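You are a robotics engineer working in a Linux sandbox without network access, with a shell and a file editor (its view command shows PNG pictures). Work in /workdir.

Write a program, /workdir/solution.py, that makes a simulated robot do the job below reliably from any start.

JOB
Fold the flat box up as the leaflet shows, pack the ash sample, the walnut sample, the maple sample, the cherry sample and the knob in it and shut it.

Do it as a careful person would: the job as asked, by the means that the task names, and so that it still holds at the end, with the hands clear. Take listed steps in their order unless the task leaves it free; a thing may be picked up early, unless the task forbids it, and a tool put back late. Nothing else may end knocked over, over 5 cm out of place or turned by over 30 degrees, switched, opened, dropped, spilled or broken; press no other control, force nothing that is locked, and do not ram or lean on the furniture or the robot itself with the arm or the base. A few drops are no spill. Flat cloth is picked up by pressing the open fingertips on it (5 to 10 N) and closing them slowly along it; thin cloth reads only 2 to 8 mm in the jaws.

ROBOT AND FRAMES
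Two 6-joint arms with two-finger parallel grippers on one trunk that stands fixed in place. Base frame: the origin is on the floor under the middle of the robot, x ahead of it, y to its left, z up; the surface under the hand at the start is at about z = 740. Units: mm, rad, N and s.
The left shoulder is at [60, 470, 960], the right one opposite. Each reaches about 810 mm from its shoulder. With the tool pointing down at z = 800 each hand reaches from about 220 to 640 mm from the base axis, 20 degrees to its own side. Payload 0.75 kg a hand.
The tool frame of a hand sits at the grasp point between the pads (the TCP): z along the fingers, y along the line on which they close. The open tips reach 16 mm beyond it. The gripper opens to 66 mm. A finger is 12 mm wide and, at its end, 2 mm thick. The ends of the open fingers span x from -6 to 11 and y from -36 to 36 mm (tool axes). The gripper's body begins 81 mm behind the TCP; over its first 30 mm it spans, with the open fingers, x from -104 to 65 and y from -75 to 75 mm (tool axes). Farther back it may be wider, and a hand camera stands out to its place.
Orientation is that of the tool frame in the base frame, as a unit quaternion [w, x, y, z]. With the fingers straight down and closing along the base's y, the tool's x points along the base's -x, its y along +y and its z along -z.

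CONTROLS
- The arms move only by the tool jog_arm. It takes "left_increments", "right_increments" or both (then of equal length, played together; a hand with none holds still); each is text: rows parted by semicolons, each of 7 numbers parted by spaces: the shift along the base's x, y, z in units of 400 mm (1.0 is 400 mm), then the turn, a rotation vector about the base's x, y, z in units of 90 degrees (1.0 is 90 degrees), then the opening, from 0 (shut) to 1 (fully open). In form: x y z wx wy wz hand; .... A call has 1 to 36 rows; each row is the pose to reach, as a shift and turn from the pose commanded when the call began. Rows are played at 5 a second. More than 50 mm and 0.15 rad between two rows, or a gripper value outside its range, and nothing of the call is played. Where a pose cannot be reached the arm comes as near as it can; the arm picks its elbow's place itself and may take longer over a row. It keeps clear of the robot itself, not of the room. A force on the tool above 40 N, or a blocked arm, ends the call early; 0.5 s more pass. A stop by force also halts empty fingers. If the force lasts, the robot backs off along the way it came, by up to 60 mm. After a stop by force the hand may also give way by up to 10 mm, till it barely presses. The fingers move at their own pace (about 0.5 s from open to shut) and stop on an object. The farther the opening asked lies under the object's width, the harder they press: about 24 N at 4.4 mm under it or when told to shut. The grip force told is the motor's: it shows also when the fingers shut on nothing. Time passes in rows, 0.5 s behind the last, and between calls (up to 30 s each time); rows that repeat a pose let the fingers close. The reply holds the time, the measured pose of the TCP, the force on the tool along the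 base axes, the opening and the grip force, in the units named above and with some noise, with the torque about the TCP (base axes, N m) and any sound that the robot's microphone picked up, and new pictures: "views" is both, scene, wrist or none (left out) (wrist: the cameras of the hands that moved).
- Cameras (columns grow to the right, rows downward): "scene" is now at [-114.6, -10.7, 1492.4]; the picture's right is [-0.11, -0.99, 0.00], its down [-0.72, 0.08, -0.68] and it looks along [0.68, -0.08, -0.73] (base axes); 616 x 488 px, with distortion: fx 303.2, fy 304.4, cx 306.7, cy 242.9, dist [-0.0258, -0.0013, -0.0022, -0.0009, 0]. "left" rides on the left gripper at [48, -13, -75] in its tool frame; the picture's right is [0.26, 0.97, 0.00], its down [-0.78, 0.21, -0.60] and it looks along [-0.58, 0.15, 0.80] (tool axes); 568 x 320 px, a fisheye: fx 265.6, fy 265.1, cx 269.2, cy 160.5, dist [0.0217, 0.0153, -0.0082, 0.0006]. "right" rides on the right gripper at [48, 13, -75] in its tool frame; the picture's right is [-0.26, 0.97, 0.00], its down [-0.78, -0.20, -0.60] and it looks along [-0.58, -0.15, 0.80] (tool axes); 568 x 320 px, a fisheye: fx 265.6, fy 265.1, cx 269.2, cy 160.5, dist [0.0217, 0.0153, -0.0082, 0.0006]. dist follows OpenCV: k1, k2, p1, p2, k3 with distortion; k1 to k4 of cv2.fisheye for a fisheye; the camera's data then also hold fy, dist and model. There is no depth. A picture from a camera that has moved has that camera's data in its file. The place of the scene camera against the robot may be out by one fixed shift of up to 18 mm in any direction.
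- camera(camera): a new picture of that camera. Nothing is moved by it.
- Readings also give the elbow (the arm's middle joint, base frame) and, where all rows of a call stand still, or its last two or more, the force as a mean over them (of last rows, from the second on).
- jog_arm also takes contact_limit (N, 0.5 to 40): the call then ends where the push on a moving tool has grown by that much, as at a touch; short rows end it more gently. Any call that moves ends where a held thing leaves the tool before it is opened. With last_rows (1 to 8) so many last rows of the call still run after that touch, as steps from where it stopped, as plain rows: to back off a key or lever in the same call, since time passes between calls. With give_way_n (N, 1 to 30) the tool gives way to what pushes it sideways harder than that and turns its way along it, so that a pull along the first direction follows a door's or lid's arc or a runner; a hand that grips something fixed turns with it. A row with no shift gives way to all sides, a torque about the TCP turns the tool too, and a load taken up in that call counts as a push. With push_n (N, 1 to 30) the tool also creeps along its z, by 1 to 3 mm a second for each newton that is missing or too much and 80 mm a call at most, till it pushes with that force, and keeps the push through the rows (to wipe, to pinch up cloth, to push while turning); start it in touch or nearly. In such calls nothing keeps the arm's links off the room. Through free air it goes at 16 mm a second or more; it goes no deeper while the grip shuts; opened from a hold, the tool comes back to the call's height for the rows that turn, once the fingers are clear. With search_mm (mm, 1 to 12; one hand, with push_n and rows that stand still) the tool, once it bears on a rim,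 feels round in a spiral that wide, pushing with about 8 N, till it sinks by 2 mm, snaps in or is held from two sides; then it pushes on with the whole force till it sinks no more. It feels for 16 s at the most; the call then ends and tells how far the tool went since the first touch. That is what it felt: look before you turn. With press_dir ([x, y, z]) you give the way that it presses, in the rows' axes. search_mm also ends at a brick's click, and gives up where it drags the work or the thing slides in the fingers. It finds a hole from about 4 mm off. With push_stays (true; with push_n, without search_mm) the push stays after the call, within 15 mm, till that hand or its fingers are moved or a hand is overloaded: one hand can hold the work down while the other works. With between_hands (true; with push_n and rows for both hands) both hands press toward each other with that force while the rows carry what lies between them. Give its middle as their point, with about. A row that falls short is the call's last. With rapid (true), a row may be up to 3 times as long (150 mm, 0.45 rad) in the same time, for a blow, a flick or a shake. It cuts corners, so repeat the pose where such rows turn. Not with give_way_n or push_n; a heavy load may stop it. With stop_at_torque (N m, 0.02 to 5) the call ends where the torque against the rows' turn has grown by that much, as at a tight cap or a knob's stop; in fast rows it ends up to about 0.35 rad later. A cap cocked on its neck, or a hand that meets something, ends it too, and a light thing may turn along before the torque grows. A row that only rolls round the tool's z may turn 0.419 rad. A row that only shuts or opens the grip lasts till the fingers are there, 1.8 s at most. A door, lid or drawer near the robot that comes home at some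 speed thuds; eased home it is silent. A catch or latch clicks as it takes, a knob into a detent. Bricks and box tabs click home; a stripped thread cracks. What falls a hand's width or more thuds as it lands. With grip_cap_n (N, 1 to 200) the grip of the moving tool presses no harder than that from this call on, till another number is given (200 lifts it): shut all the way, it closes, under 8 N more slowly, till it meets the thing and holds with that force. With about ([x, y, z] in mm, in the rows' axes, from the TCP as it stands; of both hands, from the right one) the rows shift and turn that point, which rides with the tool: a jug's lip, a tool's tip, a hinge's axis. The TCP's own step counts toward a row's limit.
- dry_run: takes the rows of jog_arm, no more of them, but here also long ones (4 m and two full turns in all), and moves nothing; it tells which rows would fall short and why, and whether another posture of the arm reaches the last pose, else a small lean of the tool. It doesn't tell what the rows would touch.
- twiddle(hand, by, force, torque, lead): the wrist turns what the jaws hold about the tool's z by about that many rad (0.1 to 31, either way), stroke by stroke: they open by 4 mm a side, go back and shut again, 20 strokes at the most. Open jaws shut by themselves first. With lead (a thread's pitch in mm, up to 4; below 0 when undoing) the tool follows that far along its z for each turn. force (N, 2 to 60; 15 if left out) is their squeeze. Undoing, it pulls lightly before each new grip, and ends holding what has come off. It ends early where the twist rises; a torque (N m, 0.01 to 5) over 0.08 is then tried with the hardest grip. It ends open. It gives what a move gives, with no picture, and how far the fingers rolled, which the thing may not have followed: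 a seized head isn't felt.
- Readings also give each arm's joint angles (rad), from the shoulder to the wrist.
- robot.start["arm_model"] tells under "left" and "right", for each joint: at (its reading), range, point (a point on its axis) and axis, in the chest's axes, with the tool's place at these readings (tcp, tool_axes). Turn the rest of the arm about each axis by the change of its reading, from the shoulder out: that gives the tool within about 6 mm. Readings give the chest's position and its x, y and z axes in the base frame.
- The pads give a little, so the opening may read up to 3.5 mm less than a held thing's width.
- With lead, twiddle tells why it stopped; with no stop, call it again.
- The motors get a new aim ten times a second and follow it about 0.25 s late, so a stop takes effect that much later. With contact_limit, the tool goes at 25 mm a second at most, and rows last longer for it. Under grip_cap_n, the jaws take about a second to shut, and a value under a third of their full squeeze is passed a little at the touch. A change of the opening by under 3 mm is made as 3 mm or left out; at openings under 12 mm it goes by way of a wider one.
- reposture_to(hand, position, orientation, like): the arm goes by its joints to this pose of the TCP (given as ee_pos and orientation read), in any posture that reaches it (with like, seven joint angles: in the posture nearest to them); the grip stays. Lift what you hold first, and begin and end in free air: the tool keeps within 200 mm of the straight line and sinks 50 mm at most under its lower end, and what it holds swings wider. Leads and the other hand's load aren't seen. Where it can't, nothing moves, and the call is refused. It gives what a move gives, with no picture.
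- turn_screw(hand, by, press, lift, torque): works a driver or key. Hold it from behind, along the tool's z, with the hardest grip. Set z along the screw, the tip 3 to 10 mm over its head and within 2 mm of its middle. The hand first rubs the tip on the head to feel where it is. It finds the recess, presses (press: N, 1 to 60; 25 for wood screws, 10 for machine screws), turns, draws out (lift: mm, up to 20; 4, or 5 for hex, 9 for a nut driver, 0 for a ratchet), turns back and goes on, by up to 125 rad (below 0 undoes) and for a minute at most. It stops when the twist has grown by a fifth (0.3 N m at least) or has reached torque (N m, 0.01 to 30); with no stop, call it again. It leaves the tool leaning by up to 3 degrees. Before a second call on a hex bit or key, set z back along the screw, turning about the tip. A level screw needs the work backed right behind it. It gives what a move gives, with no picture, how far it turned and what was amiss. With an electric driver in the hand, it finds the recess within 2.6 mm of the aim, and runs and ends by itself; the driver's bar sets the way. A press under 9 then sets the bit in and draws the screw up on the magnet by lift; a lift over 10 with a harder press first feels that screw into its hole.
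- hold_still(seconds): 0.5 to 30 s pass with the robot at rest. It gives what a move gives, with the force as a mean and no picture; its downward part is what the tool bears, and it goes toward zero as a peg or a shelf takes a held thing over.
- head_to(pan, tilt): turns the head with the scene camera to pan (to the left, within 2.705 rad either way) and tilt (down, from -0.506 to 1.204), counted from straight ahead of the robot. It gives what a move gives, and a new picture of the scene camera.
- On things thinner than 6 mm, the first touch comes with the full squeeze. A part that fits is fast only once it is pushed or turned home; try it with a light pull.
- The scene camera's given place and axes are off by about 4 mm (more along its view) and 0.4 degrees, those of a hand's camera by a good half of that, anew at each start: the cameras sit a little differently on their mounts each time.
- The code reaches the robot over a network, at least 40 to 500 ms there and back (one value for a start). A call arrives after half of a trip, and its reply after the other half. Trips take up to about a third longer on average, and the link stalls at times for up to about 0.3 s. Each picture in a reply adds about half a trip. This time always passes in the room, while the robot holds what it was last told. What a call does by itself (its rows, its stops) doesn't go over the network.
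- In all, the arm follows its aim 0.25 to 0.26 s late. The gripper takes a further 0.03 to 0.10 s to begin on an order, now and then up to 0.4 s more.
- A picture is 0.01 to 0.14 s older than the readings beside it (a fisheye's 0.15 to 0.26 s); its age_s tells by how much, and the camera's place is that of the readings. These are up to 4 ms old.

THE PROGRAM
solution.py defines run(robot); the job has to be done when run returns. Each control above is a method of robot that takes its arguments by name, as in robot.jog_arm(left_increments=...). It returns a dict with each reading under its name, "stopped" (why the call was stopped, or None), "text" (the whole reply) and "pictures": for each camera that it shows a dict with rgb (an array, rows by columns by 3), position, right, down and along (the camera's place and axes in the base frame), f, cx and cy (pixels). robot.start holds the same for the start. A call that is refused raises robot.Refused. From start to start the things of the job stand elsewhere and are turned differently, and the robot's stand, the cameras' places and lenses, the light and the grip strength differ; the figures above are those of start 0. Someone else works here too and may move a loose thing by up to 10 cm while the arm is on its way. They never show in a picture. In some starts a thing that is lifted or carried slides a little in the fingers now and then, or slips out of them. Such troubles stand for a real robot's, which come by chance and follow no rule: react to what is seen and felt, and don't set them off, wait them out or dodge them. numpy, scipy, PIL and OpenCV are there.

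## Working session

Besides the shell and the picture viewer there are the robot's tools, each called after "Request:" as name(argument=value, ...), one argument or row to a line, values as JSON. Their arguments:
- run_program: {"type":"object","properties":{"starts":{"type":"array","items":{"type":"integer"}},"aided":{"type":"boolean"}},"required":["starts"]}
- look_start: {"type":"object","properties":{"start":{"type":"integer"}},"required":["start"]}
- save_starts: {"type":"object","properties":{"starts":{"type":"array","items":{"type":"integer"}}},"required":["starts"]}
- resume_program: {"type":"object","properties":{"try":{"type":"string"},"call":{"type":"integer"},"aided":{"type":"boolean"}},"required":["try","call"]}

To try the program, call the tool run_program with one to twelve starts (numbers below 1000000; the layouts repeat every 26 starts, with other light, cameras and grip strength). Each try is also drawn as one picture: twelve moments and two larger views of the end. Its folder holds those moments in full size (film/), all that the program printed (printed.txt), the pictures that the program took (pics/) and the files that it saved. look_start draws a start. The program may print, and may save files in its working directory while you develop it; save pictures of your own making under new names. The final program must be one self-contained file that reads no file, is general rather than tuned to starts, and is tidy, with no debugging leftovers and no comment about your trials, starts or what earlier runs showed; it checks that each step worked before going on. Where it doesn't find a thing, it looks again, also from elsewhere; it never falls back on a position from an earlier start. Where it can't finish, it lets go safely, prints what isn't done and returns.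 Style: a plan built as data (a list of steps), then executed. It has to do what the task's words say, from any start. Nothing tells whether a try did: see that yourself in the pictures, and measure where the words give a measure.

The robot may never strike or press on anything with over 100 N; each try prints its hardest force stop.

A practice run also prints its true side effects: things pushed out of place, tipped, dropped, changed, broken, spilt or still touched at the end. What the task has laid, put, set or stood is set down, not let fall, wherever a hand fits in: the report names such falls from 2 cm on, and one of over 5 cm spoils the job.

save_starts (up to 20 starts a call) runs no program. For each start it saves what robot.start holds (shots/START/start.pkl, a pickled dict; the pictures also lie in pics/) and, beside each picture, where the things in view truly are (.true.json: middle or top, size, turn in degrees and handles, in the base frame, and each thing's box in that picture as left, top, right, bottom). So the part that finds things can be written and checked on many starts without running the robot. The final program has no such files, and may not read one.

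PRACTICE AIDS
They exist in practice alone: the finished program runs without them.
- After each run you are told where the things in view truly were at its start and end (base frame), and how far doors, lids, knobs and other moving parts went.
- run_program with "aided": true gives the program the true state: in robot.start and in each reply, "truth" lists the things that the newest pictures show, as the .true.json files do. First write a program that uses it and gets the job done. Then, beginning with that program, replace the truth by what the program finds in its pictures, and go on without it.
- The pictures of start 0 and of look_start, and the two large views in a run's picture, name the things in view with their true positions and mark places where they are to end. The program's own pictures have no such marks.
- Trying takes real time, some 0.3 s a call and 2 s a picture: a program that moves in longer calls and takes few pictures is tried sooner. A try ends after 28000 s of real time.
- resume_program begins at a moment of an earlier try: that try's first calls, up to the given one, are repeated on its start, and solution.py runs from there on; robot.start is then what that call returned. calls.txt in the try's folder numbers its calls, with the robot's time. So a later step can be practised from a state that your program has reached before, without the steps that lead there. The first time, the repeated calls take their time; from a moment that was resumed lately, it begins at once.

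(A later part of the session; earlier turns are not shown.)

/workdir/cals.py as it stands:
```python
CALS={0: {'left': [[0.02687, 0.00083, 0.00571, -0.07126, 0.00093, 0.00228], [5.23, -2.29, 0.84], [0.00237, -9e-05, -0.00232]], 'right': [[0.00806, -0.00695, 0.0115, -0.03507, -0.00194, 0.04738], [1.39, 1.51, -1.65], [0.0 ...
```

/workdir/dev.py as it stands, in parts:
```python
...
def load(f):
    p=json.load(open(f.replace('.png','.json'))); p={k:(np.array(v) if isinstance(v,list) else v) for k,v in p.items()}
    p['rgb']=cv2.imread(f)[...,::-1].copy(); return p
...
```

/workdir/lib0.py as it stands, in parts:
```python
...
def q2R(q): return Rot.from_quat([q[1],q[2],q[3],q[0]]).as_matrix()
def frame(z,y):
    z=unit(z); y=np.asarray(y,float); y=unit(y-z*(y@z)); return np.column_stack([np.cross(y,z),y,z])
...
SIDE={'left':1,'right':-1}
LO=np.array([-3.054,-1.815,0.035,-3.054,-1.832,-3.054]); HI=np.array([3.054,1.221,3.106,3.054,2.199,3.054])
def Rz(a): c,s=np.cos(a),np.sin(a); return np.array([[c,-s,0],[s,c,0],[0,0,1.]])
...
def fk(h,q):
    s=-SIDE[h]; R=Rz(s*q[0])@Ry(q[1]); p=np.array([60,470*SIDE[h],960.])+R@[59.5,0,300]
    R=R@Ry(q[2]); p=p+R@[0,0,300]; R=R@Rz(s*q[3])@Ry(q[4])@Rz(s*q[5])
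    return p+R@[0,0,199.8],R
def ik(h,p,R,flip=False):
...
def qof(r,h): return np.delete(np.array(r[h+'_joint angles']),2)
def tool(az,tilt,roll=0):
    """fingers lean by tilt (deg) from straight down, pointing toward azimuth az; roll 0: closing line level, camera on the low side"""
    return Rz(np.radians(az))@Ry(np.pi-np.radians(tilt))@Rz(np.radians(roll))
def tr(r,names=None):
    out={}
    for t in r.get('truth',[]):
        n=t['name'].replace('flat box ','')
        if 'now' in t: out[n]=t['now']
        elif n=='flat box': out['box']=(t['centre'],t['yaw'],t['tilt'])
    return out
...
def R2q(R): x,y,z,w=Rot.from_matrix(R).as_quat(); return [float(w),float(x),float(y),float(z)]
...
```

View /workdir/runs/012_start21/film.png

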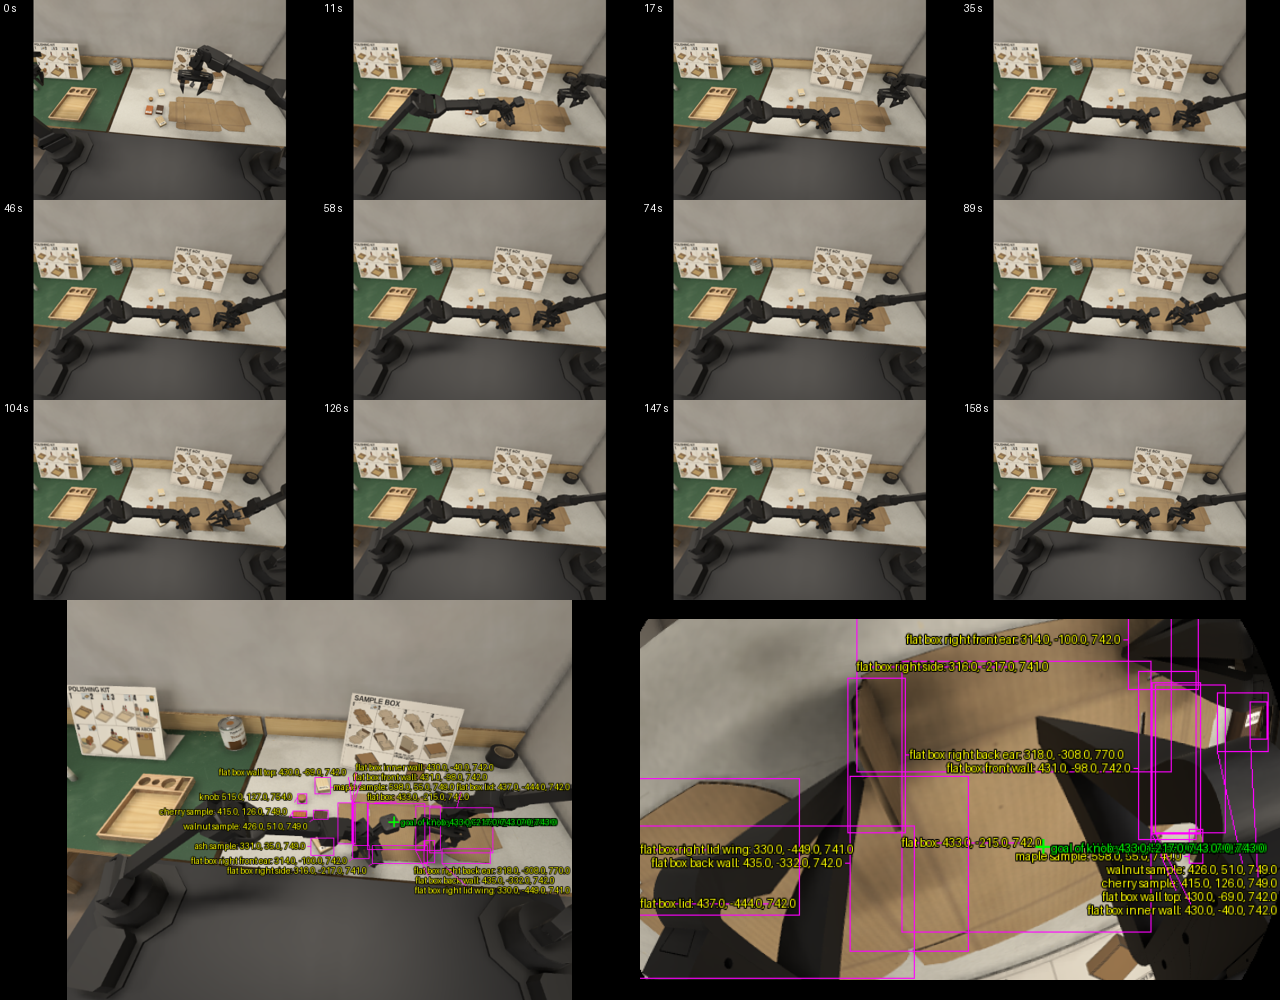

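```bash
cd /workdir && cat outl.py fine.py errm.py errm2.py mkcal.py e3.py top.py dev.py; cat shots/21/pics/000_scene.true.json 2>/dev/null | head -60; ls shots/21 shots/21/pics
```

```text
from dev import *
from rc import boxframe
from scipy.optimize import least_squares
from scipy import ndimage as ndi
HALF=np.array([(0,199),(26,199),(28,202),(58,202),(60,199),(88,199),(88,146),(95,146),(126,146),(140,132),(140,90),(142.5,88),(142.5,-88),(140,-90),(140,-132),(126,-146),(92,-146),(100,-152),(118,-172),(127,-200),(127,-295),(87,-314),(83,-316),(78,-359),(0,-359)],float)
def full(H): return np.vstack([H,(H*[-1,1])[::-1][1:-1]])
def sdf(poly,res=.5):
    m=np.zeros((int(760/res),int(500/res)),np.uint8)
    cv2.fillPoly(m,[np.round(((poly+[250,460])/res)*16).astype(np.int32)],1,shift=4)
    return (ndi.distance_transform_edt(1-m)-ndi.distance_transform_edt(m))*res
def chroma(rgb):
    f=cv2.GaussianBlur(rgb.astype(np.float32),(0,0),.8)
    return (f[...,0]-f[...,2])/(f[...,0]+f[...,2]+1),f.mean(2)
def boundary(pic):
    c,v=chroma(pic['rgb']); bright=v>.42*np.percentile(v,85)
    th,_=cv2.threshold(np.clip((c[bright]+.2)*300,0,255).astype(np.uint8),0,255,cv2.THRESH_OTSU); th=th/300-.2
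    card=(c>th)&bright; tab=(c<th)&(v>.55*np.percentile(v,85))
    card=ndi.binary_opening(card,iterations=2); tab=ndi.binary_opening(tab,iterations=2)
    e=ndi.binary_dilation(card,iterations=2)&ndi.binary_dilation(tab,iterations=2)
    y,x=np.nonzero(e); return np.c_[x,y].astype(float)
def moved(pic,x,about):
    R=Rot.from_rotvec(x[:3]).as_matrix(); p=dict(pic)
    for k in('right','down','along'): p[k]=R@pic[k]
    p['position']=about+R@(pic['position']-about)+x[3:]; return p
def coarse(pic,tcp,o,B,D):
    px=boundary(pic); px=px[np.random.default_rng(0).permutation(len(px))[:500]]
    r=rays(pic,px); r=r[r[:,2]<-.3]
    def f(x,sc):
        R=Rot.from_rotvec(x[:3]).as_matrix(); c=tcp+R@(pic['position']-tcp)+x[3:]; d=r@R.T
        P=(c+d*((742-c[2])/d[:,2:])-o)@B
        e=ndi.map_coordinates(D,[(P[:,1]+460)*2,(P[:,0]+250)*2],order=1,mode='nearest')
        return np.r_[np.sign(e)*np.sqrt(np.log1p((e/sc)**2)),x[:3]/.03,x[3:]/4]
    x=np.zeros(6)
    for sc in (15,7,3,1.5): x=least_squares(f,x,args=(sc,),x_scale=[.01]*3+[2]*3).x
    return x
def mosaic(items,res=.4,ra=(-215,375),rb=(-155,155)):
    st=[]
    for pic,o,B in items:
        im=rect(pic,o+[0,0,3],-B[:,1],-B[:,0],ra,rb,res).astype(np.float32)
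        v=im.mean(2); g=np.percentile(pic['rgb'].mean(2),85); im=im/g*190
        A,Bb=np.meshgrid(np.arange(ra[0],ra[1],res),np.arange(rb[0],rb[1],res)); c=(pic['position']-o)@B
        w=(np.hypot(np.hypot(A+c[1],Bb+c[0]),c[2])/200)**-3*c[2]; w=(w/200)**3*ndi.binary_erosion(v>.4*g,iterations=6)
        st.append((im*w[...,None],w))
    return np.clip(sum(a for a,w in st)/(sum(w for a,w in st)[...,None]+1e-9),0,255).astype(np.uint8)
if __name__=='__main__':
    D=sdf(full(HALF)); items=[]; out={}
    for s in (0,21,3):
        st,data=pickle.load(open(f'runs/005_start{s}/cal.pkl','rb')); o,B=boxframe(st); out[s]=[]
        for h,r0,r,cmd,q in data:
            pic=r['pictures'][h]; tcp=np.array(r0[h+'_ee_pos']); x=coarse(pic,tcp,o,B,D); out[s].append(x)
            if h=='right': items.append((moved(pic,x,tcp),o,B))
        for h in SIDE:
            X=np.array([x for x,d in zip(out[s],data) if d[0]==h])*([57.3]*3+[1]*3); print(s,h,np.median(X,0),X.std(0))
    pickle.dump(out,open('/tmp/coarse.pkl','wb'))
    im=mosaic(items); cv2.polylines(im,[np.round((np.c_[-full(HALF)[:,1]+215,-full(HALF)[:,0]+155])/.4).astype(np.int32)],True,(0,0,255),1)
    cv2.imwrite('/tmp/a.png',im[...,::-1])
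from outl import *
import outl
H=np.array([(0,199),(33,199),(33,202),(67,202),(67,199),(88.5,199),(88.5,146),(95.5,147),(131,147),(139.5,128),(139.5,88.5),(142.5,88.5),(142.5,-88.5),(139.5,-88.5),(139.5,-128),(131,-147),(95.5,-147),(91,-150),(104,-158),(118,-174),(127,-200),(127,-295),(88,-314),(81,-317),(73,-358),(0,-358)],float)
def samples(poly,step=4):
    out=[]
    for i in range(len(poly)):
        a,b=poly[i],poly[(i+1)%len(poly)]; L=np.linalg.norm(b-a)
        if L<9: continue
        for t in np.arange(3,L-2.9,step)/L: out.append((i,t))
    return np.array([o[0] for o in out]),np.array([o[1] for o in out])
def pts(poly,I,T):
    a,b=poly[I],poly[(I+1)%len(poly)]; d=(b-a)/np.linalg.norm(b-a,axis=1)[:,None]
    return a+(b-a)*T[:,None],np.c_[-d[:,1],d[:,0]]
def measure(pic,o,B,poly,I,T,L):
    P,N=pts(poly,I,T); c=(pic['position']-o)@B
    z=np.where(((c[:2]-P)*N).sum(1)>0,0.,3.)
    W=o+np.c_[P,z]@B.T; uv=project(pic,W); tg=project(pic,W+np.c_[N[:,1],-N[:,0],0*z]@B.T)-uv; nn=project(pic,W+np.c_[N,0*z]@B.T)-uv
    n=np.c_[tg[:,1],-tg[:,0]]; n/=np.linalg.norm(n,axis=1)[:,None]; n*=np.sign((n*nn).sum(1))[:,None]
    s=np.arange(-L-4,L+4.01,.5); X=uv[:,None]+n[:,None]*s[None,:,None]
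    f=cv2.GaussianBlur(pic['rgb'].astype(np.float32),(0,0),.7)
    pr=cv2.remap(f,X[...,0].astype(np.float32),X[...,1].astype(np.float32),cv2.INTER_LINEAR)
    bl=pr[...,2]**1.5; g=bl[:,9:-7]-bl[:,7:-9]; k=g.argmax(1); k=np.clip(k,1,g.shape[1]-2); r=np.arange(len(k))
    d=(g[r,k-1]-g[r,k+1])/(2*(g[r,k-1]-2*g[r,k]+g[r,k+1])-1e-9); off=s[k+8]+.5*np.clip(d,-1,1)
    i_,o_=pr[r,k+1],pr[r,k+15]; ch=lambda a:(a[:,0]-a[:,2])/(a[:,0]+a[:,2]+1); top=np.percentile(f.mean(2),85)
    ok=(ch(i_)-ch(o_)>.08)&(o_.mean(1)>.5*top)&(i_[:,0]>.4*top)&(o_[:,2]>1.15*i_[:,2])&(np.abs(off)<L-.5)&(pr.min((1,2))>0)
    return ok,z,uv+n*off[:,None],n
def fit(pic,tcp,x,o,B,poly,I,T,Ls=(6,3,3)):
    for L in Ls:
        ok,z,m,n=measure(moved(pic,x,tcp),o,B,poly,I,T,L); W=(o+np.c_[pts(poly,I,T)[0],z]@B.T)[ok]
        f=lambda x:np.r_[((project(moved(pic,x,tcp),W)-m[ok])*n[ok]).sum(1),x[:3]/.3,x[3:]/40]
        res=least_squares(f,x,loss='cauchy',f_scale=.6,x_scale=[.01]*3+[2]*3); x=res.x
    return x,(ok,z,m,n),res
if __name__=='__main__':
    X=pickle.load(open('/tmp/coarse.pkl','rb')); I,T=samples(full(H)); obs=[]
    for s in (0,21,3):
        st,data=pickle.load(open(f'runs/005_start{s}/cal.pkl','rb')); o,B=boxframe(st)
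        for h in SIDE:
            med=np.median([x for x,d in zip(X[s],data) if d[0]==h],0)
            for (hh,r0,r,cmd,q),x in zip(data,X[s]):
                if hh==h: obs.append(dict(s=s,h=h,pic=r['pictures'][h],tcp=np.array(r0[h+'_ee_pos']),x=x if np.abs(x-med)[3:].max()<10 else med,o=o,B=B,r0=r0,cmd=cmd))
    H0=H.copy()
    for it in range(5):
        for a in obs:
            a['x'],a['m'],res=fit(a['pic'],a['tcp'],a['x'],a['o'],a['B'],full(H),I,T,(6,4,3) if it==0 else (3,)); a['rms']=np.median(np.abs(res.fun[:-6])); a['J']=res.jac; a['p']=moved(a['pic'],a['x'],a['tcp'])
        good=[a for a in obs if a['m'][0].sum()>80 and a['rms']<.4]
        def f(d):
            P=pts(full(H0+d.reshape(-1,2)),I,T)[0]
            return np.concatenate([((project(a['p'],(a['o']+np.c_[P,a['m'][1]]@a['B'].T)[a['m'][0]])-a['m'][2][a['m'][0]])*a['m'][3][a['m'][0]]).sum(1) for a in good]+[d*.5])
        H=H0+least_squares(f,(H-H0).ravel(),loss='cauchy',f_scale=.6,max_nfev=5).x.reshape(-1,2)
        print(len(good),np.median([a['rms'] for a in obs]))
    print(H.round(1).tolist()); pickle.dump((H,obs),open('/tmp/fine.pkl','wb'))
    im=mosaic([(a['p'],a['o'],a['B']) for a in good if a['h']=='right' and a['s']==0]); cv2.polylines(im,[np.round((np.c_[-full(H)[:,1]+215,-full(H)[:,0]+155])/.4*16).astype(np.int32)],True,(0,0,255),1,shift=4)
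    cv2.imwrite('/tmp/a.png',grid(im,(-215,375),(-155,155),.4,50)[...,::-1])
from outl import *
np.set_printoptions(precision=2)
H,obs=pickle.load(open('/tmp/fine.pkl','rb'))
def joints(h,q):
    s=-SIDE[h]; p=np.array([60,470*SIDE[h],960.]); Z=np.array([0,0,1.]); Y=np.array([0,1.,0]); out=[(p,s*Z)]
    R=Rz(s*q[0]); out.append((p,R@Y)); R=R@Ry(q[1]); p=p+R@[59.5,0,300]; out.append((p,R@Y))
    R=R@Ry(q[2]); p=p+R@[0,0,300]; out.append((p,s*R@Z)); R=R@Rz(s*q[3]); out.append((p,R@Y)); R=R@Ry(q[4]); out.append((p,s*R@Z))
    return out
def jac(h,q):
    p,R=fk(h,q); return np.array([np.r_[a,np.cross(a,p-c)] for c,a in joints(h,q)]).T
def grav(h,q):
    J=joints(h,q); p,R=fk(h,q); cs=[(.8,.3*J[1][0]+.7*J[2][0],1),(.35,.7*J[2][0]+.3*J[3][0],2),(.45,.2*J[2][0]+.8*J[3][0],3),(.8,p-120*R[:,2]-8*R[:,0],5)]
    return np.array([sum(np.cross((c-J[i][0])/1000,[0,0,-9.81*m])@J[i][1] for m,c,k in cs if k>=i) for i in range(6)])
def feats(a,kind):
    h=a['h']; q=qof(a['r0'],h); J=jac(h,q); p,R=fk(h,q); F=[]
    if 'j' in kind: F.append(J*.03)
    if 'w' in kind: F.append(np.diag([.03]*3+[5]*3))
    if 'c' in kind: F.append(np.block([[R*.005,np.zeros((3,3))],[np.zeros((3,3)),R*3]]))
    if 'g' in kind: F.append(J*grav(h,q)*[0,.003,.005,.02,.02,.02])
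    if 's' in kind: F.append(J*np.tanh(grav(h,q)/.05)*.01)
    if 'f' in kind:
        qc=ik(h,*a['cmd']); F.append(J*np.tanh((qc-q)/.003)*.01)
    if 'e' in kind: F+= [J*np.sin(q)*.01,J*np.cos(q)*.01]
    if 'l' in kind: F.append(np.vstack([np.zeros((3,3)),np.column_stack([joints(h,q)[2][0]-joints(h,q)[1][0],joints(h,q)[3][0]-joints(h,q)[2][0],R[:,2]*200])*.01]))
    return np.hstack(F)
if __name__=='__main__':
  for kind in ('w','j','jw','jc','jwc','jwcg','jwcs','jwcf','jwce','jwcl','jwcgsfel'):
    line=kind
    for s in (0,21,3):
        for h in SIDE:
            A=[a for a in obs if a['s']==s and a['h']==h]; Ws=[]
            for a in A:
                C=np.linalg.inv(a['J'].T@a['J'])*.5**2+np.diag([.002]*3+[.4]*3)**2; Ws.append(np.linalg.cholesky(np.linalg.inv(C)).T)
            F=[feats(a,kind) for a in A]; n=F[0].shape[1]
            M=np.vstack([w@f for w,f in zip(Ws,F)]+[np.eye(n)]); y=np.concatenate([w@a['x'] for w,a in zip(Ws,A)]+[np.zeros(n)])
            c=np.linalg.lstsq(M,y,rcond=None)[0]; E=np.array([a['x']-f@c for a,f in zip(A,F)])
            line+=' | %.2f %.1f'%(np.median(np.linalg.norm(E[:,:3],axis=1))*57.3,np.median(np.linalg.norm(E[:,3:],axis=1)))
            if kind in('w','jc'): print('   ',s,h,c*([1.72]*3+[5]*3 if kind=='w' else [1.72]*6+[.29]*3+[3]*3))
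    print(line)
from errm import *
def F2(a,kind):
    h=a['h']; q=qof(a['r0'],h); J=jac(h,q); p,R=fk(h,q); F=[J*.04,np.block([[R*.004,np.zeros((3,3))],[np.zeros((3,3)),R*2.5]])]
    Z=np.array([0,0,1.]); F.append(np.array([np.r_[Z,np.cross(Z,p-a['o'])]*.005,[0,0,0,.3,0,0],[0,0,0,0,.3,0]]).T)
    if 't' in kind: F.append(np.vstack([np.zeros((3,3)),np.eye(3)*8]))
    if 'r' in kind: F.append(np.vstack([np.eye(3)*.03,np.zeros((3,3))]))
    if 'T' in kind: F.append(np.vstack([np.zeros((3,3)),R*8]))
    if 'g' in kind: F.append(J*grav(h,q)*[0,.003,.005,.02,.02,.02])
    if 'p' in kind: F.append(np.vstack([np.zeros((3,1)),(J[3:]@a['dq'])[:,None]]))
    return np.hstack(F)
out={}
for kind in ('','t','r','tr','T','tT','g','tg','tTg'):
    line=kind
    for s in (0,21,3):
        for h in SIDE:
            A=[a for a in obs if a['s']==s and a['h']==h]; Ws=[]
            for a in A:
                C=np.linalg.inv(a['J'].T@a['J'])*.5**2+np.diag([.002]*3+[.4]*3)**2; Ws.append(np.linalg.cholesky(np.linalg.inv(C)).T)
            F=[F2(a,kind) for a in A]; n=F[0].shape[1]
            M=np.vstack([w@f for w,f in zip(Ws,F)]+[np.eye(n)]); y=np.concatenate([w@a['x'] for w,a in zip(Ws,A)]+[np.zeros(n)])
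            c=np.linalg.lstsq(M,y,rcond=None)[0]; E=np.array([a['x']-f@c for a,f in zip(A,F)])
            line+=' | %.2f %.1f %4.0f'%(np.median(np.linalg.norm(E[:,:3],axis=1))*57.3,np.median(np.linalg.norm(E[:,3:],axis=1)),((M@c-y)**2).sum())
            if kind in('t','tT'): print('   ',s,h,c[:6]*2.29,c[6:9]*.23,c[9:12]*2.5,c[12]*.29,c[15:]*8)
            if kind=='tT': out[s,h]=(c[:6]*.04,c[15:18]*8,c[9:12]*2.5+c[18:21]*8,c[6:9]*.004,c[12]*.005)
    print(line)
pickle.dump(out,open('calib.pkl','wb'))
from errm import *
import sys
def F2(a):
    h=a['h']; q=qof(a['r0'],h); J=jac(h,q); p,R=fk(h,q)
    return np.hstack([J*.04,np.diag([.015]*3+[8]*3),np.block([[R*.004,np.zeros((3,3))],[np.zeros((3,3)),R*2.5]])])
out={}
for s in (0,21,3):
    out[s]={}
    for h in SIDE:
        A=[a for a in obs if a['s']==s and a['h']==h]; Ws=[np.linalg.cholesky(np.linalg.inv(np.linalg.inv(a['J'].T@a['J'])*.25+np.diag([.002]*3+[.4]*3)**2)).T for a in A]
        M=np.vstack([w@F2(a) for w,a in zip(Ws,A)]+[np.eye(18)]); y=np.concatenate([w@a['x'] for w,a in zip(Ws,A)]+[np.zeros(18)])
        c=np.linalg.lstsq(M,y,rcond=None)[0]; out[s][h]=[(c[:6]*.04).round(5).tolist(),(c[9:12]*8).round(2).tolist(),(c[6:9]*.015).round(5).tolist()]
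open('cals.py','w').write('CALS='+repr(out)+'\n'); print(out)
def run(robot):
    b=Bot(robot); rng=np.random.default_rng(int(abs(robot.start['left_ee_pos'][0])*10))
    box=[t for t in robot.start['truth'] if t['name']=='flat box'][0]; c=np.array(box['centre'])
    data=[]
    def ok(h,q):
        p,R=fk(h,q); P=p+BODY@R.T
        return P[:,2].min()>790 and P[:,0].max()<620 and P[:,0].min()>240 and (q>LO+.1).all() and (q<HI-.1).all()
    park={'left':ik('left',np.array([330,330,1050.]),tool(0,0)),'right':ik('right',np.array([330,-520,1050.]),tool(0,0))}
    for h,o in (('right','left'),('left','right')):
        jmove(b,**{o:park[o]})
        for k in range(28 if h=='right' else 22):
            for tries in range(100000):
                p=np.array([rng.uniform(300,600),rng.uniform(-550,0) if h=='right' else rng.uniform(-180,150),rng.uniform(810,1000)])
                az=np.degrees(np.arctan2(p[1]-470*SIDE[h],p[0]-60))+rng.uniform(-70,70)
                R=tool(az,rng.uniform(-15,50),rng.uniform(-170,170)); q=ik(h,p,R)
                if q is None or q[4]<.3 or q[2]<.5 or abs(q[3])>1.6: continue
                cp=p+R@CAM[h][0]; d=R@unit([-.35,0,.9]); hit=cp+d*(741-cp[2])/d[2]
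                if d[2]>-.6 or abs(hit[0]-c[0])>90 or not -260<hit[1]-c[1]<140: continue
                q0=qof(b.last,h)
                if np.abs(q-q0).max()>2.2 and tries<20000: continue
                if all(ok(h,q0+(q-q0)*t) for t in np.linspace(.1,1,10)): break
            else: continue
            jmove(b,hold=3,**{h:q})
            r=robot.camera(camera=h)
            data.append((h,b.last,r,[x.copy() for x in b.cmd[h][:2]],q))
        jmove(b,**{h:park[h]})
    pickle.dump((robot.start,data),open('cal.pkl','wb'))
from lib0 import *
def topview(pic,z=740,x=(100,1000),y=(-900,500),res=3):
    xs=np.arange(x[1],x[0],-res); ys=np.arange(y[1],y[0],-res)
    X,Y=np.meshgrid(xs,ys,indexing='ij')
    uv=project(pic,np.c_[X.ravel(),Y.ravel(),np.full(X.size,z)]).reshape(*X.shape,2).astype(np.float32)
    return cv2.remap(pic['rgb'],uv[...,0],uv[...,1],cv2.INTER_CUBIC)
if __name__=='__main__':
    ims=[]
    for s in range(26):
        d=pickle.load(open(f'shots/{s}/start.pkl','rb'))
        im=topview(d['pictures']['scene'],res=3.5)
        im=np.clip(im*(200/np.percentile(im,90)),0,255).astype(np.uint8)
        for x in (300,500,700): cv2.line(im,(0,int((1000-x)/3.5)),(399,int((1000-x)/3.5)),(255,0,0),1)
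        for y in (300,0,-300): cv2.line(im,(int((500-y)/3.5),0),(int((500-y)/3.5),299),(255,0,0),1)
        cv2.putText(im,str(s),(5,20),0,.7,(255,255,0),2)
        ims.append(im)
    ims+=[ims[0]*0]*4
    cv2.imwrite('/tmp/a.png',np.vstack([np.hstack(ims[i:i+5]) for i in range(0,30,5)])[...,::-1])
from lib0 import *
def load(f):
    p=json.load(open(f.replace('.png','.json'))); p={k:(np.array(v) if isinstance(v,list) else v) for k,v in p.items()}
    p['rgb']=cv2.imread(f)[...,::-1].copy(); return p
def rect(pic,o,a,b,ra,rb,res):
    A,B=np.meshgrid(np.arange(ra[0],ra[1],res),np.arange(rb[0],rb[1],res))
    uv=project(pic,o+A.reshape(-1,1)*a+B.reshape(-1,1)*b).reshape(*A.shape,2).astype(np.float32)
    return cv2.remap(pic['rgb'],uv[...,0],uv[...,1],cv2.INTER_CUBIC)
def grid(im,ra,rb,res,st=20):
    im=im.copy()
    for a in range(int(np.ceil(ra[0]/st)*st),ra[1],st):
        x=int((a-ra[0])/res); cv2.line(im,(x,0),(x,im.shape[0]),(255,0,0),1); cv2.putText(im,str(a),(x+2,12),0,.4,(0,0,255),1)
    for b in range(int(np.ceil(rb[0]/st)*st),rb[1],st):
        y=int((b-rb[0])/res); cv2.line(im,(0,y),(im.shape[1],y),(255,0,0),1); cv2.putText(im,str(b),(2,y-2),0,.4,(0,0,255),1)
    return im
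{"time_s": 0.0, "things": [{"name": "flat box", "centre": [431.0, -215.0, 741.0], "size": [183.0, 183.0, 3.0], "yaw": -179.0, "tilt": 0, "foot_top_z": [740.0, 743.0], "box": [366, 248, 436, 305]}, {"name": "ash sample", "centre": [331.0, 35.0, 749.0], "size": [48.0, 70.0, 18.0], "yaw": -56.0, "tilt": 0, "foot_top_z": [740.0, 758.0], "box": [297, 282, 325, 311]}, {"name": "flat box inside", "top": [432.0, -216.0, 743.0], "size": [156.0, 146.0], "yaw": -179.0}, {"name": "walnut sample", "centre": [426.0, 51.0, 749.0], "size": [48.0, 70.0, 18.0], "yaw": -94.0, "tilt": 0, "foot_top_z": [740.0, 758.0], "box": [298, 256, 318, 280]}, {"name": "maple sample", "centre": [598.0, 55.0, 749.0], "size": [48.0, 70.0, 18.0], "yaw": -74.0, "tilt": 0, "foot_top_z": [740.0, 758.0], "box": [302, 216, 320, 236]}, {"name": "cherry sample", "centre": [415.0, 126.0, 749.0], "size": [48.0, 70.0, 18.0], "yaw": -91.0, "tilt": 0, "foot_top_z": [740.0, 758.0], "box": [272, 257, 292, 281]}, {"name": "knob", "centre": [515.0, 127.0, 754.0], "size": [34.0, 34.0, 27.0], "yaw": -86.0, "tilt": 0, "foot_top_z": [740.0, 767.0], "box": [281, 236, 292, 248]}, {"name": "flat box right front ear", "centre": [313.0, -98.0, 741.0], "handles": [[317.0, -76.0, 741.0]], "moves": "turns", "axis": [1.0, 0.01, 0.0], "pivot": [313.0, -128.0, 741.0], "now": -0.0, "shut_open": [90.0, 0.0], "box": [348, 299, 370, 316]}, {"name": "flat box front wall", "centre": [430.0, -97.0, 741.0], "moves": "turns", "axis": [1.0, 0.01, 0.0], "pivot": [430.0, -123.0, 741.0], "now": -0.0, "shut_open": [90.0, 0.0], "box": [349, 247, 369, 300]}, {"name": "flat box wall top", "centre": [430.0, -68.0, 741.0], "moves": "turns", "axis": [1.0, 0.01, 0.0], "pivot": [430.0, -72.0, 741.0], "now": -0.0, "shut_open": [90.0, 0.0], "box": [347, 248, 350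, 297]}, {"name": "flat box right side", "centre": [314.0, -216.0, 741.0], "moves": "turns", "axis": [-0.01, 1.0, 0.0], "pivot": [340.0, -216.0, 741.0], "now": 0.0, "shut_open": [90.0, 0.0], "box": [369, 299, 438, 322]}, {"name": "flat box inner wall", "centre": [429.0, -40.0, 741.0], "handles": [[429.0, -23.0, 741.0]], "moves": "turns", "axis": [1.0, 0.01, 0.0], "pivot": [430.0, -65.0, 741.0], "now": -0.0, "shut_open": [90.0, 0.0], "box": [329, 247, 347, 297]}, {"name": "flat box left front ear", "centre": [547.0, -96.0, 741.0], "handles": [[537.0, -73.0, 741.0]], "moves": "turns", "axis": [1.0, 0.01, 0.0], "pivot": [548.0, -125.0, 741.0], "now": -0.0, "shut_open": [90.0, 0.0], "box": [348, 236, 367, 248]}, {"name": "flat box right back ear", "centre": [316.0, -333.0, 741.0], "handles": [[320.0, -355.0, 741.0]], "moves": "turns", "axis": [-1.0, -0.01, 0.0], "pivot": [315.0, -304.0, 741.0], "now": 0.0, "shut_open": [90.0, 0.0], "box": [435, 305, 459, 322]}, {"name": "flat box left side", "centre": [549.0, -213.0, 741.0], "moves": "turns", "axis": [0.01, -1.0, 0.0], "pivot": [523.0, -214.0, 741.0], "now": 0.0, "shut_open": [90.0, 0.0], "box": [366, 236, 424, 252]}, {"name": "flat box back wall", "centre": [433.0, -332.0, 741.0], "moves": "turns", "axis": [-1.0, -0.01, 0.0], "pivot": [433.0, -306.0, 741.0], "now": -0.0, "shut_open": [90.0, 0.0], "box": [425, 252, 455, 305]}]}shots/21:
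pics
start.pkl

shots/21/pics:
000_left.json
000_left.png
000_left.true.json
000_right.json
000_right.png
000_right.true.json
000_scene.json
000_scene.png
000_scene.true.json
```

```bash
cd /workdir && ls runs/003_start0/pics runs/004_start0/pics | head -40; ls /tmp/*.png; cat fr.py parts.py | head -60; python3 - <<'E'
import json,glob
for s in range(26):
    T=json.load(open(f'shots/{s}/pics/000_scene.true.json'))['things']
    d={t['name']:t for t in T}
    print(s,[ (n[:4],[int(v) for v in d[n]['centre'][:2]],int(d[n]['yaw'])) for n in ('flat box','ash sample','walnut sample','maple sample','cherry sample','knob') if n in d])
E
```

```text
runs/003_start0/pics:
000_left.json
000_left.png
000_right.json
000_right.png
000_scene.json
000_scene.png
001_right.json
001_right.png
002_right.json
002_right.png
004_right.json
004_right.png
005_right.json
005_right.png
006_right.json
006_right.png
008_right.json
008_right.png
009_right.json
009_right.png
010_right.json
010_right.png
010_scene.json
010_scene.png
011_left.json
011_left.png
011_right.json
011_right.png
011_scene.json
011_scene.png

runs/004_start0/pics:
000_left.json
000_left.png
000_right.json
000_right.png
000_scene.json
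000_scene.png
001_left.json
/tmp/a.png
/tmp/m0.png
/tmp/m1.png
/tmp/m2.png
from errm import *
import glob
for d in sorted(glob.glob('runs/*'))[-1:]:
    L=pickle.load(open(d+'/free.pkl','rb'))
    for h in SIDE:
        A=[l for l in L if l[0]==h]; e=np.array([l[2]-l[3] for l in A])*1000; D=np.array([l[6] for l in A]); G=np.array([grav(h,l[3]) for l in A]); line=h[0]; l2=' tau'
        tau=np.array([jac(h,l[3]).T@np.r_[np.array(l[5]),l[4]/1000] for l in A])
        for j in range(6):
            M=np.c_[D[:,j],G[:,j],np.ones(len(D))]; c=np.linalg.lstsq(M,e[:,j],rcond=1e-2)[0]; line+=' | %4.1f %5.1f %5.1f s%.1f'%(*c,(e[:,j]-M@c).std())
            c=np.linalg.lstsq(M,tau[:,j],rcond=1e-2)[0]; l2+=' | %4.2f %5.2f %5.2f s%.2f'%(*c,(tau[:,j]-M@c).std())
        print(line); print(l2)
    L=pickle.load(open(d+'/log.pkl','rb'))
    for h in SIDE:
        A=[l for l in L if l[0]==h]; tau=np.array([jac(h,l[3]).T@np.r_[np.array(l[5]),l[4]/1000] for l in A]); e=np.array([l[2]-l[3] for l in A])*1000; line=h[0]+' k'
        for j in range(6):
            c=np.polyfit(e[:,j],tau[:,j],1); line+=' | %.0f z%.0f r%.0f s%.2f'%(-c[0]*1000,-c[1]/c[0],np.ptp(e[:,j]),(tau[:,j]-np.polyval(c,e[:,j])).std())
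        print(line)
import json,numpy as np,collections
acc=collections.defaultdict(list)
for s in range(26):
    th={}
    for c in ['scene','left','right']:
        for t in json.load(open(f'shots/{s}/pics/000_{c}.true.json'))['things']: th[t['name']]=t
    if 'flat box lid' not in th or 'flat box front wall' not in th: continue
    b=th['flat box']; c=np.array(b['centre'])
    l=np.array(th['flat box lid']['centre']); f=np.array(th['flat box front wall']['centre'])
    v=(f-l); v/=np.linalg.norm(v); u=np.array([v[1],-v[0],0]); R=np.array([u,v,[0,0,1]])
    for n,t in th.items():
        if n.startswith('flat box '):
            if 'pivot' in t: acc[n].append(np.r_[R@(np.array(t['centre'])-c),R@(np.array(t['pivot'])-c),R@np.array(t['axis']),t['shut_open'],R@(np.array(t['handles'][0])-c) if 'handles' in t else [0,0,0]])
            else: acc[n].append(np.r_[R@(np.array(t['top'])-c)])
np.set_printoptions(precision=1,suppress=True,linewidth=200)
for n,a in acc.items(): print(f'{n:28s}',len(a),np.mean(a,0))
0 [('flat', [487, -220], 165), ('ash ', [352, 46], -116), ('waln', [488, 50], -113), ('mapl', [623, 78], -93), ('cher', [423, 172], -74), ('knob', [562, 181], -76)]
1 [('flat', [387, -221], 170), ('ash ', [346, 66], -91), ('waln', [445, 63], -68), ('mapl', [600, 85], -103), ('cher', [393, 185], -124), ('knob', [558, 172], -58)]
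2 [('flat', [428, -236], -174), ('ash ', [310, 25], -95), ('waln', [407, 33], -83), ('mapl', [550, 11], -78), ('cher', [403, 141], -96), ('knob', [543, 102], -83)]
3 [('flat', [401, -197], 171), ('ash ', [341, 65], -78), ('waln', [474, 66], -88), ('mapl', [572, 39], -123), ('cher', [439, 189], -123), ('knob', [536, 127], -94)]
4 [('flat', [370, -217], -169), ('ash ', [303, 40], -65), ('waln', [502, 39], -88), ('mapl', [534, -44], -77), ('cher', [352, 131], -88), ('knob', [544, 158], -87)]
5 [('flat', [391, -219], 151), ('ash ', [309, 2], -69), ('waln', [409, 50], -97), ('mapl', [551, -8], -126), ('cher', [414, 144], -70), ('knob', [558, 159], -91)]
6 [('flat', [463, -248], 175), ('ash ', [326, 55], -123), ('waln', [449, 28], -87), ('mapl', [595, 63], -57), ('cher', [360, 154], -115), ('knob', [524, 143], -57)]
7 [('flat', [393, -171], -159), ('ash ', [307, 120], -89), ('waln', [440, 120], -90), ('mapl', [543, 63], -109), ('cher', [380, 211], -80), ('knob', [553, 140], -112)]
8 [('flat', [376, -233], -166), ('ash ', [301, 11], -78), ('waln', [440, 32], -87), ('mapl', [582, 37], -114), ('cher', [416, 185], -131), ('knob', [579, 131], -78)]
9 [('flat', [494, -245], -180), ('ash ', [323, -44], -89), ('waln', [398, 72], -98), ('mapl', [594, 54], -108), ('cher', [496, 56], -106), ('knob', [545, 160], -99)]
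10 [('flat', [457, -195], -171), ('ash ', [361, 59], -106), ('waln', [455, 60], -94), ('mapl', [547, 54], -88), ('cher', [338, 142], -86), ('knob', [513, 137], -116)]
11 [('flat', [399, -221], -165), ('ash ', [344, 25], -72), ('waln', [473, 40], -68), ('mapl', [582, 18], -113), ('cher', [357, 139], -109), ('knob', [569, 122], -53)]
12 [('flat', [429, -241], -172), ('ash ', [332, 71], -96), ('waln', [492, 65], -83), ('mapl', [575, -30], -90), ('cher', [443, 161], -76), ('knob', [601, 134], -80)]
13 [('flat', [464, -244], 147), ('ash ', [346, -19], -108), ('waln', [407, 69], -97), ('mapl', [581, 42], -53), ('cher', [389, 181], -66), ('knob', [485, 59], -72)]
14 [('flat', [443, -174], 142), ('ash ', [380, 96], -89), ('waln', [485, 74], -91), ('mapl', [638, 95], -98), ('cher', [457, 169], -83), ('knob', [580, 175], -56)]
15 [('flat', [449, -235], -162), ('ash ', [305, 69], -88), ('waln', [470, 56], -101), ('mapl', [572, -7], -88), ('cher', [440, 164], -62), ('knob', [541, 160], -76)]
16 [('flat', [390, -216], 168), ('ash ', [326, 105], -74), ('waln', [449, 56], -105), ('mapl', [565, 71], -78), ('cher', [420, 154], -79), ('knob', [573, 163], -77)]
17 [('flat', [347, -177], -178), ('ash ', [325, 96], -80), ('waln', [454, 72], -92), ('mapl', [580, -14], -92), ('cher', [439, 155], -114), ('knob', [561, 77], -72)]
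18 [('flat', [454, -186], 146), ('ash ', [361, 77], -79), ('waln', [504, 67], -102), ('mapl', [622, 73], -79), ('cher', [453, 178], -112), ('knob', [599, 180], -113)]
19 [('flat', [498, -255], -156), ('ash ', [307, -45], -91), ('waln', [453, 15], -62), ('mapl', [571, 35], -51), ('cher', [319, 51], -97), ('knob', [576, 156], -91)]
20 [('flat', [396, -220], 143), ('ash ', [339, 47], -113), ('waln', [509, 77], -88), ('mapl', [607, 37], -67), ('cher', [418, 181], -59), ('knob', [570, 158], -72)]
21 [('flat', [431, -215], -179), ('ash ', [331, 35], -56), ('waln', [426, 51], -94), ('mapl', [598, 55], -74), ('cher', [415, 126], -91), ('knob', [515, 127], -86)]
22 [('flat', [382, -186], 171), ('ash ', [349, 65], -86), ('waln', [451, 62], -117), ('mapl', [578, 46], -114), ('cher', [382, 179], -82), ('knob', [551, 164], -116)]
23 [('flat', [478, -187], 160), ('ash ', [406, 60], -59), ('waln', [510, 64], -117), ('mapl', [611, 61], -87), ('cher', [461, 177], -69), ('knob', [568, 146], -109)]
24 [('flat', [488, -236], -177), ('ash ', [342, 50], -97), ('waln', [476, 36], -89), ('mapl', [596, 90], -92), ('cher', [390, 139], -105), ('knob', [559, 10], -127)]
25 [('flat', [415, -182], 180), ('ash ', [324, 85], -94), ('waln', [437, 77], -89), ('mapl', [585, 81], -94), ('cher', [436, 165], -87), ('knob', [512, 120], -71)]
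```

```bash
cd /workdir
cat > lib2.py <<'E'
BAND=np.array([5.5,11,7.5,3,2,4.5])/1000; KP=np.array([65,265,227,15,72,10.])
TIP=np.array([2.5,0,16.]); Z=np.array([0,0,1.]); rad=np.radians
def turn(R1,R0): return Rot.from_matrix(R1@R0.T).as_rotvec()
def spin(w): return Rot.from_rotvec(w).as_matrix()
class Hand:
    def __init__(s,h,start,cal):
        s.h=h; s.dq,s.t,s.w=[np.array(c,float) for c in cal]; s.W=spin(s.w)
        s.q=qof(start,h); s.cmd=(np.array(start[h+'_ee_pos'],float),q2R(start[h+'_orientation'])); s.gap=start[h+'_finger_gap']
        s.bias=np.array([0,-17,-9,0,-3,0])/1000; s.f=np.zeros(3); s.d=np.zeros(6); s.rows=[]; s.load=np.zeros(6); s.read(start)
    def read(s,r):
        q=qof(r,s.h); p=np.array(r[s.h+'_ee_pos']); J=np.array([(fk(s.h,q+e)[0]-fk(s.h,q)[0])*1e4 for e in np.eye(6)*1e-4]).T
        s.m=q+np.linalg.pinv(J)@(p-fk(s.h,q)[0]); s.F=np.array(r.get(s.h+'_mean force',r[s.h+'_contact_force'])); s.width=r[s.h+'_finger_gap']; s.squeeze=r[s.h+'_finger_force']
    def pose(s,q,pt=TIP):
        p,R=fk(s.h,q+s.dq); R=s.W@R; return p+s.t+R@pt,R
    def aim(s,finger=0): return s.pose(s.q,TIP+[0,finger*s.gap/2,0])
    def now(s,finger=0): return s.pose(s.m,TIP+[0,finger*s.width/2,0])
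    def solve(s,p,R,pt=TIP,near=None):
        c=[ik(s.h,np.asarray(p,float)-R@pt-s.t,s.W.T@R,f) for f in (False,True)]
        if c[0] is None: raise ValueError(f'{s.h} cannot reach {p}')
        q=(c[0] if near is None else min(c,key=lambda a:np.abs(a-near).sum()))-s.dq
        if (q<LO).any() or (q>HI).any(): raise ValueError(f'{s.h} joint limit {p} {q}')
        return q
    def add(s,q,gap,f,pt=TIP):
        s.d=np.clip(s.d+(q-s.q)/.002,-1,1); s.q,s.gap,s.f=q,gap,f; p=s.pose(q,pt)[0]
        s.load=np.array([(s.pose(q+e,pt)[0]-p)*10 for e in np.eye(6)*1e-4])@f/KP if f.any() else np.zeros(6)
        s.rows.append((*fk(s.h,q+s.bias+BAND*s.d+s.load),gap))
    def line(s,p=None,R=None,gap=None,force=None,finger=0,step=8,n=1):
        p0,R0=s.aim(finger); g0,f0=s.gap,s.f
        p=p0 if p is None else np.asarray(p,float); w=np.zeros(3) if R is None else turn(R,R0); gap=g0 if gap is None else gap; f=f0 if force is None else np.array(force,float)
        n=max(n,int(np.ceil(max(np.linalg.norm(p-p0),np.linalg.norm(w)*100)/step)),int(np.ceil(np.linalg.norm(w)/.12)))
        for t in np.arange(1,n+1)/n:
            g=g0+(gap-g0)*t; pt=TIP+[0,finger*g/2,0]; s.add(s.solve(p0+(p-p0)*t,spin(w*t)@R0,pt,s.q),g,f0+(f-f0)*t,pt)
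        return s
    def by(s,d,finger=0,**kw): return s.line(s.aim(finger)[0]+d,finger=finger,**kw)
    def swing(s,p,R,gap=None,finger=0):
        gap=s.gap if gap is None else gap; q0=s.q; q=s.solve(p,R,TIP+[0,finger*gap/2,0]); n=1
        while True:
            P=[fk(s.h,q0+(q-q0)*k/n) for k in range(n+1)]
            if np.abs(q-q0).max()/n<.2 and all(np.linalg.norm(a[0]-c[0])<40 and np.linalg.norm(turn(a[1],c[1]))<.125 for a,c in zip(P,P[1:])): break
            n+=1
        for k in range(1,n+1): s.add(q0+(q-q0)*k/n,gap,np.zeros(3))
        return s
class Rig:
    def __init__(s,robot,cal):
        s.r=robot; s.last=robot.start; s.hands={h:Hand(h,robot.start,cal[h]) for h in SIDE}; s.left,s.right=s.hands['left'],s.hands['right']; s.calls=0
    def play(s,hold=1,learn=False,**kw):
        H=[a for a in s.hands.values() if a.rows]; n=max(len(a.rows) for a in H)
        rows={a.h:[(*a.cmd,0)] for a in H}
        for k in range(n+hold):
            D={a.h:(rows[a.h][-1],a.rows[min(k,len(a.rows)-1)]) for a in H}
            m=int(max(max(np.linalg.norm(c[0]-b[0])/48,np.linalg.norm(turn(c[1],b[1]))/.145) for b,c in D.values()))+1
            for h,(b,c) in D.items(): rows[h]+=[(b[0]+(c[0]-b[0])*j/m,spin(turn(c[1],b[1])*j/m)@b[1],c[2]) for j in range(1,m+1)]
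        for a in H: a.rows=[]; rows[a.h].pop(0)
        n=len(rows[a.h])
        for i in range(0,n,36):
            k=dict(kw)
            if i+36<n: k.pop('views',None)
            for a in H:
                p0,R0=a.cmd; part=rows[a.h][i:i+36]; a.cmd=part[-1][:2]
                k[a.h+'_increments']='; '.join(' '.join('%.5f'%v for v in [*((p-p0)/400),*(turn(R,R0)/(np.pi/2)),np.clip(g/66,0,1)]) for p,R,g in part)
            s.last=s.r.jog_arm(**k)
            for a in s.hands.values(): a.read(s.last)
            for l in s.last['text'].split('\n'):
                if any(w in l for w in('sound','hear','short','click','reach')): print('   >>',l)
            if s.last['stopped']:
                print('STOPPED',s.last['stopped'])
                for a in H: a.cmd=fk(a.h,a.m); a.q=a.m.copy(); a.d*=0
                return s.last
        if learn:
            for a in H: a.bias+=(a.q-a.m)*[.8,.8,.8,.4,.6,.4]
        return s.last
    def home(s):
        for h,a in s.hands.items():
            q=ik(h,np.array([330,330.*SIDE[h],1050]),tool(0,0)); p,R=fk(h,q)
            s.last=s.r.reposture_to(hand=h,position=[float(v) for v in p],orientation=R2q(R),like=[float(v) for v in np.insert(q,2,0)])
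            a.cmd=(p,R); a.q=q-a.bias
        for a in s.hands.values(): a.read(s.last)
E
cat > x.py <<'E'
SHORT={'right side':'Ns','left side':'Fs','right front ear':'Nfe','left front ear':'Ffe','right back ear':'Nbe','left back ear':'Fbe','front wall':'fw','wall top':'top','inner wall':'in','back wall':'bw','lid':'lid','right lid wing':'Nw','left lid wing':'Fw','lid flap':'flap'}
class X:
    def __init__(s,robot,start,state=None):
        s.r=robot; s.g=Rig(robot,CALS[start])
        if state: 
            for h in SIDE: s.g.hands[h].__dict__.update(state[h])
        else: s.g.home()
        s.box()
    def box(s):
        s.seen=s.r.camera(camera='scene'); t=tr(s.seen)['box']; s.o=np.array([*t[0][:2],740.]); s.yaw=t[1]+180; s.B=Rz(rad(s.yaw))
    def W(s,*p): return s.o+s.B@p
    def ang(s,n): return tr(s.g.last).get({v:k for k,v in SHORT.items()}[n])
    def rep(s,tag,*hs,finger=0):
        t=tr(s.g.last); b=t.get('box',[[0,0,0],0,0])
        print(tag,*[f'{a.h[0]}{(a.now(finger)[0]-s.o)@s.B} F{(a.F@s.B).round()} g{a.width}/{a.squeeze}' for a in hs],'box',[int(v) for v in b[0]],int(b[1]),b[2] or '',' '.join(f'{SHORT[k]}={v:.0f}' for k,v in t.items() if k in SHORT and abs(v)>.9))
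    def save(s,name):
        pickle.dump({h:a.__dict__ for h,a in s.g.hands.items()},open(name+'.pkl','wb')); print('SAVED',name,'t',s.g.last['time'])
E
cat > e7.py <<'E'
def run(robot):
    x=X(robot,21); g=x.g; r=g.right
    def pinch(hinge,n,L,name,sign):
        H=x.W(*hinge,1.5); n=x.B@[*n,0]
        def at(a,beta,gap,up=0,**kw):
            b=rad(beta); c=n*np.cos(b)+Z*np.sin(b)
            return dict(p=H-a*n+Z*(1.5+2*max(np.sin(b),0)+up),R=frame(n*np.sin(b)-Z*np.cos(b),sign*c),gap=gap,finger=-sign,**kw)
        rep=lambda t:x.rep(t,r,finger=-sign)
        a=62-L
        r.swing(**at(a,-2,66,80)); g.play(learn=True); r.line(**at(a,-2,66,10),step=20); g.play(learn=True); r.line(**at(a,-2,66,4),step=3); g.play(learn=True)
        r.line(**at(a,-2,66),force=[0,0,-11],step=1); g.play(2); rep('down')
        r.line(**at(a,-2,58),n=4); g.play(3,grip_cap_n=5,views='wrist'); rep('pinch')
        for th in (10,25,45,60):
            E=np.array([a+L*np.cos(rad(th)),L*np.sin(rad(th))-2.5]); r.line(**at(a,np.degrees(np.arctan2(E[1],E[0])),np.linalg.norm(E)-4),step=2); g.play(); rep(f'lift{th}')
        r.line(gap=66,finger=-sign,n=3); r.line(**at(a,0,66),step=8); g.play(views='wrist'); rep('back')
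        th0=x.ang(name)
        if th0<10: return
        s=L*np.sin(rad(th0))-1.5
        for th in (th0+10,th0+25,75,90):
            E=np.array([a+L*np.cos(rad(th)),L*np.sin(rad(th))-1.5]); gap=np.sqrt(E@E-s*s)
            r.line(**at(a,min(np.degrees(np.arctan2(E[1],E[0])-np.arctan2(s,gap)),42),gap),step=3); g.play(grip_cap_n=10); rep(f'fold{th}')
        for T in (0,30,30):
            if T: g.last=robot.hold_still(seconds=T); rep('held')
            p,R=r.aim(-sign); gp=r.gap
            r.line(**at(a,0,66),step=5); g.play(2); rep('free')
            r.line(p,R,gp,finger=-sign,step=4); g.play(2); rep('again')
        r.line(**at(a,42,a*.74+4),n=10); g.play(views='wrist'); rep('close')
        r.line(**at(a,10,66),step=4); g.play(); rep('open')
        r.line(**at(a,10,66,80),force=[0,0,0]); g.play(); rep('up'); x.box()
    pinch((91.5,-20),(1,0),51,'Fs',1)
    pinch((0,-316),(0,-1),42,'flap',1)
E
cat > mk.sh <<'E'
#!/bin/sh
cat lib0.py lib2.py cals.py x.py "$@" > solution.py
E
chmod +x mk.sh; ./mk.sh e7.py
python3 - <<'E'
exec(open('/workdir/lib0.py').read())
Z=np.array([0,0,1.])
np.set_printoptions(precision=2)
for nm,p,n in (('far',(511,-235),(1,0,0)),('flap',(437,-511),(0,-1,0)),('near',(351,-235),(-1,0,0)),('nwing',(364,-455),(-1,0,0))):
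  for sg in (1,-1):
    for b in (0,45):
        n=np.array(n,float); b=np.radians(b); c=n*np.cos(b)+Z*np.sin(b); R=frame(n*np.sin(b)-Z*np.cos(b),sg*c)
        print(nm,sg,ik('right',np.array([*p,743])+c*33-R[:,2]*16,R))
E
```

```text
far 1 [0.45 0.9  1.15 0.   1.09 2.02]
far 1 [ 0.63  0.64  1.89 -1.72  0.44 -2.5 ]
far -1 [ 0.45  0.9   1.15  0.    1.09 -1.12]
far -1 [ 0.63  0.64  1.89 -1.72  0.44  0.64]
flap 1 [-0.19  0.51  1.96  0.    0.67  2.95]
flap 1 [ 0.23  0.62  1.94 -0.92  1.04 -2.24]
flap -1 [-0.19  0.51  1.96  0.    0.67 -0.19]
flap -1 [ 0.23  0.62  1.94 -0.92  1.04  0.9 ]
near 1 [ 0.74  0.44  2.11  0.    0.6  -0.83]
near 1 [ 0.51  0.82  1.49  0.35  1.55 -1.2 ]
near -1 [0.74 0.44 2.11 0.   0.6  2.31]
near -1 [0.51 0.82 1.49 0.35 1.55 1.94]
nwing 1 [ 0.06  0.29  2.41  0.    0.44 -1.52]
nwing 1 [ 0.03  0.71  1.73  0.02  1.48 -1.55]
nwing -1 [0.06 0.29 2.41 0.   0.44 1.63]
nwing -1 [0.03 0.71 1.73 0.02 1.48 1.59]
```

```bash
cd /workdir && sed -i "s/'Fs',1)/'Fs',-1)/; s/'flap',1)/'flap',-1)/" e7.py && ./mk.sh e7.py
```

```text
(no output)
```

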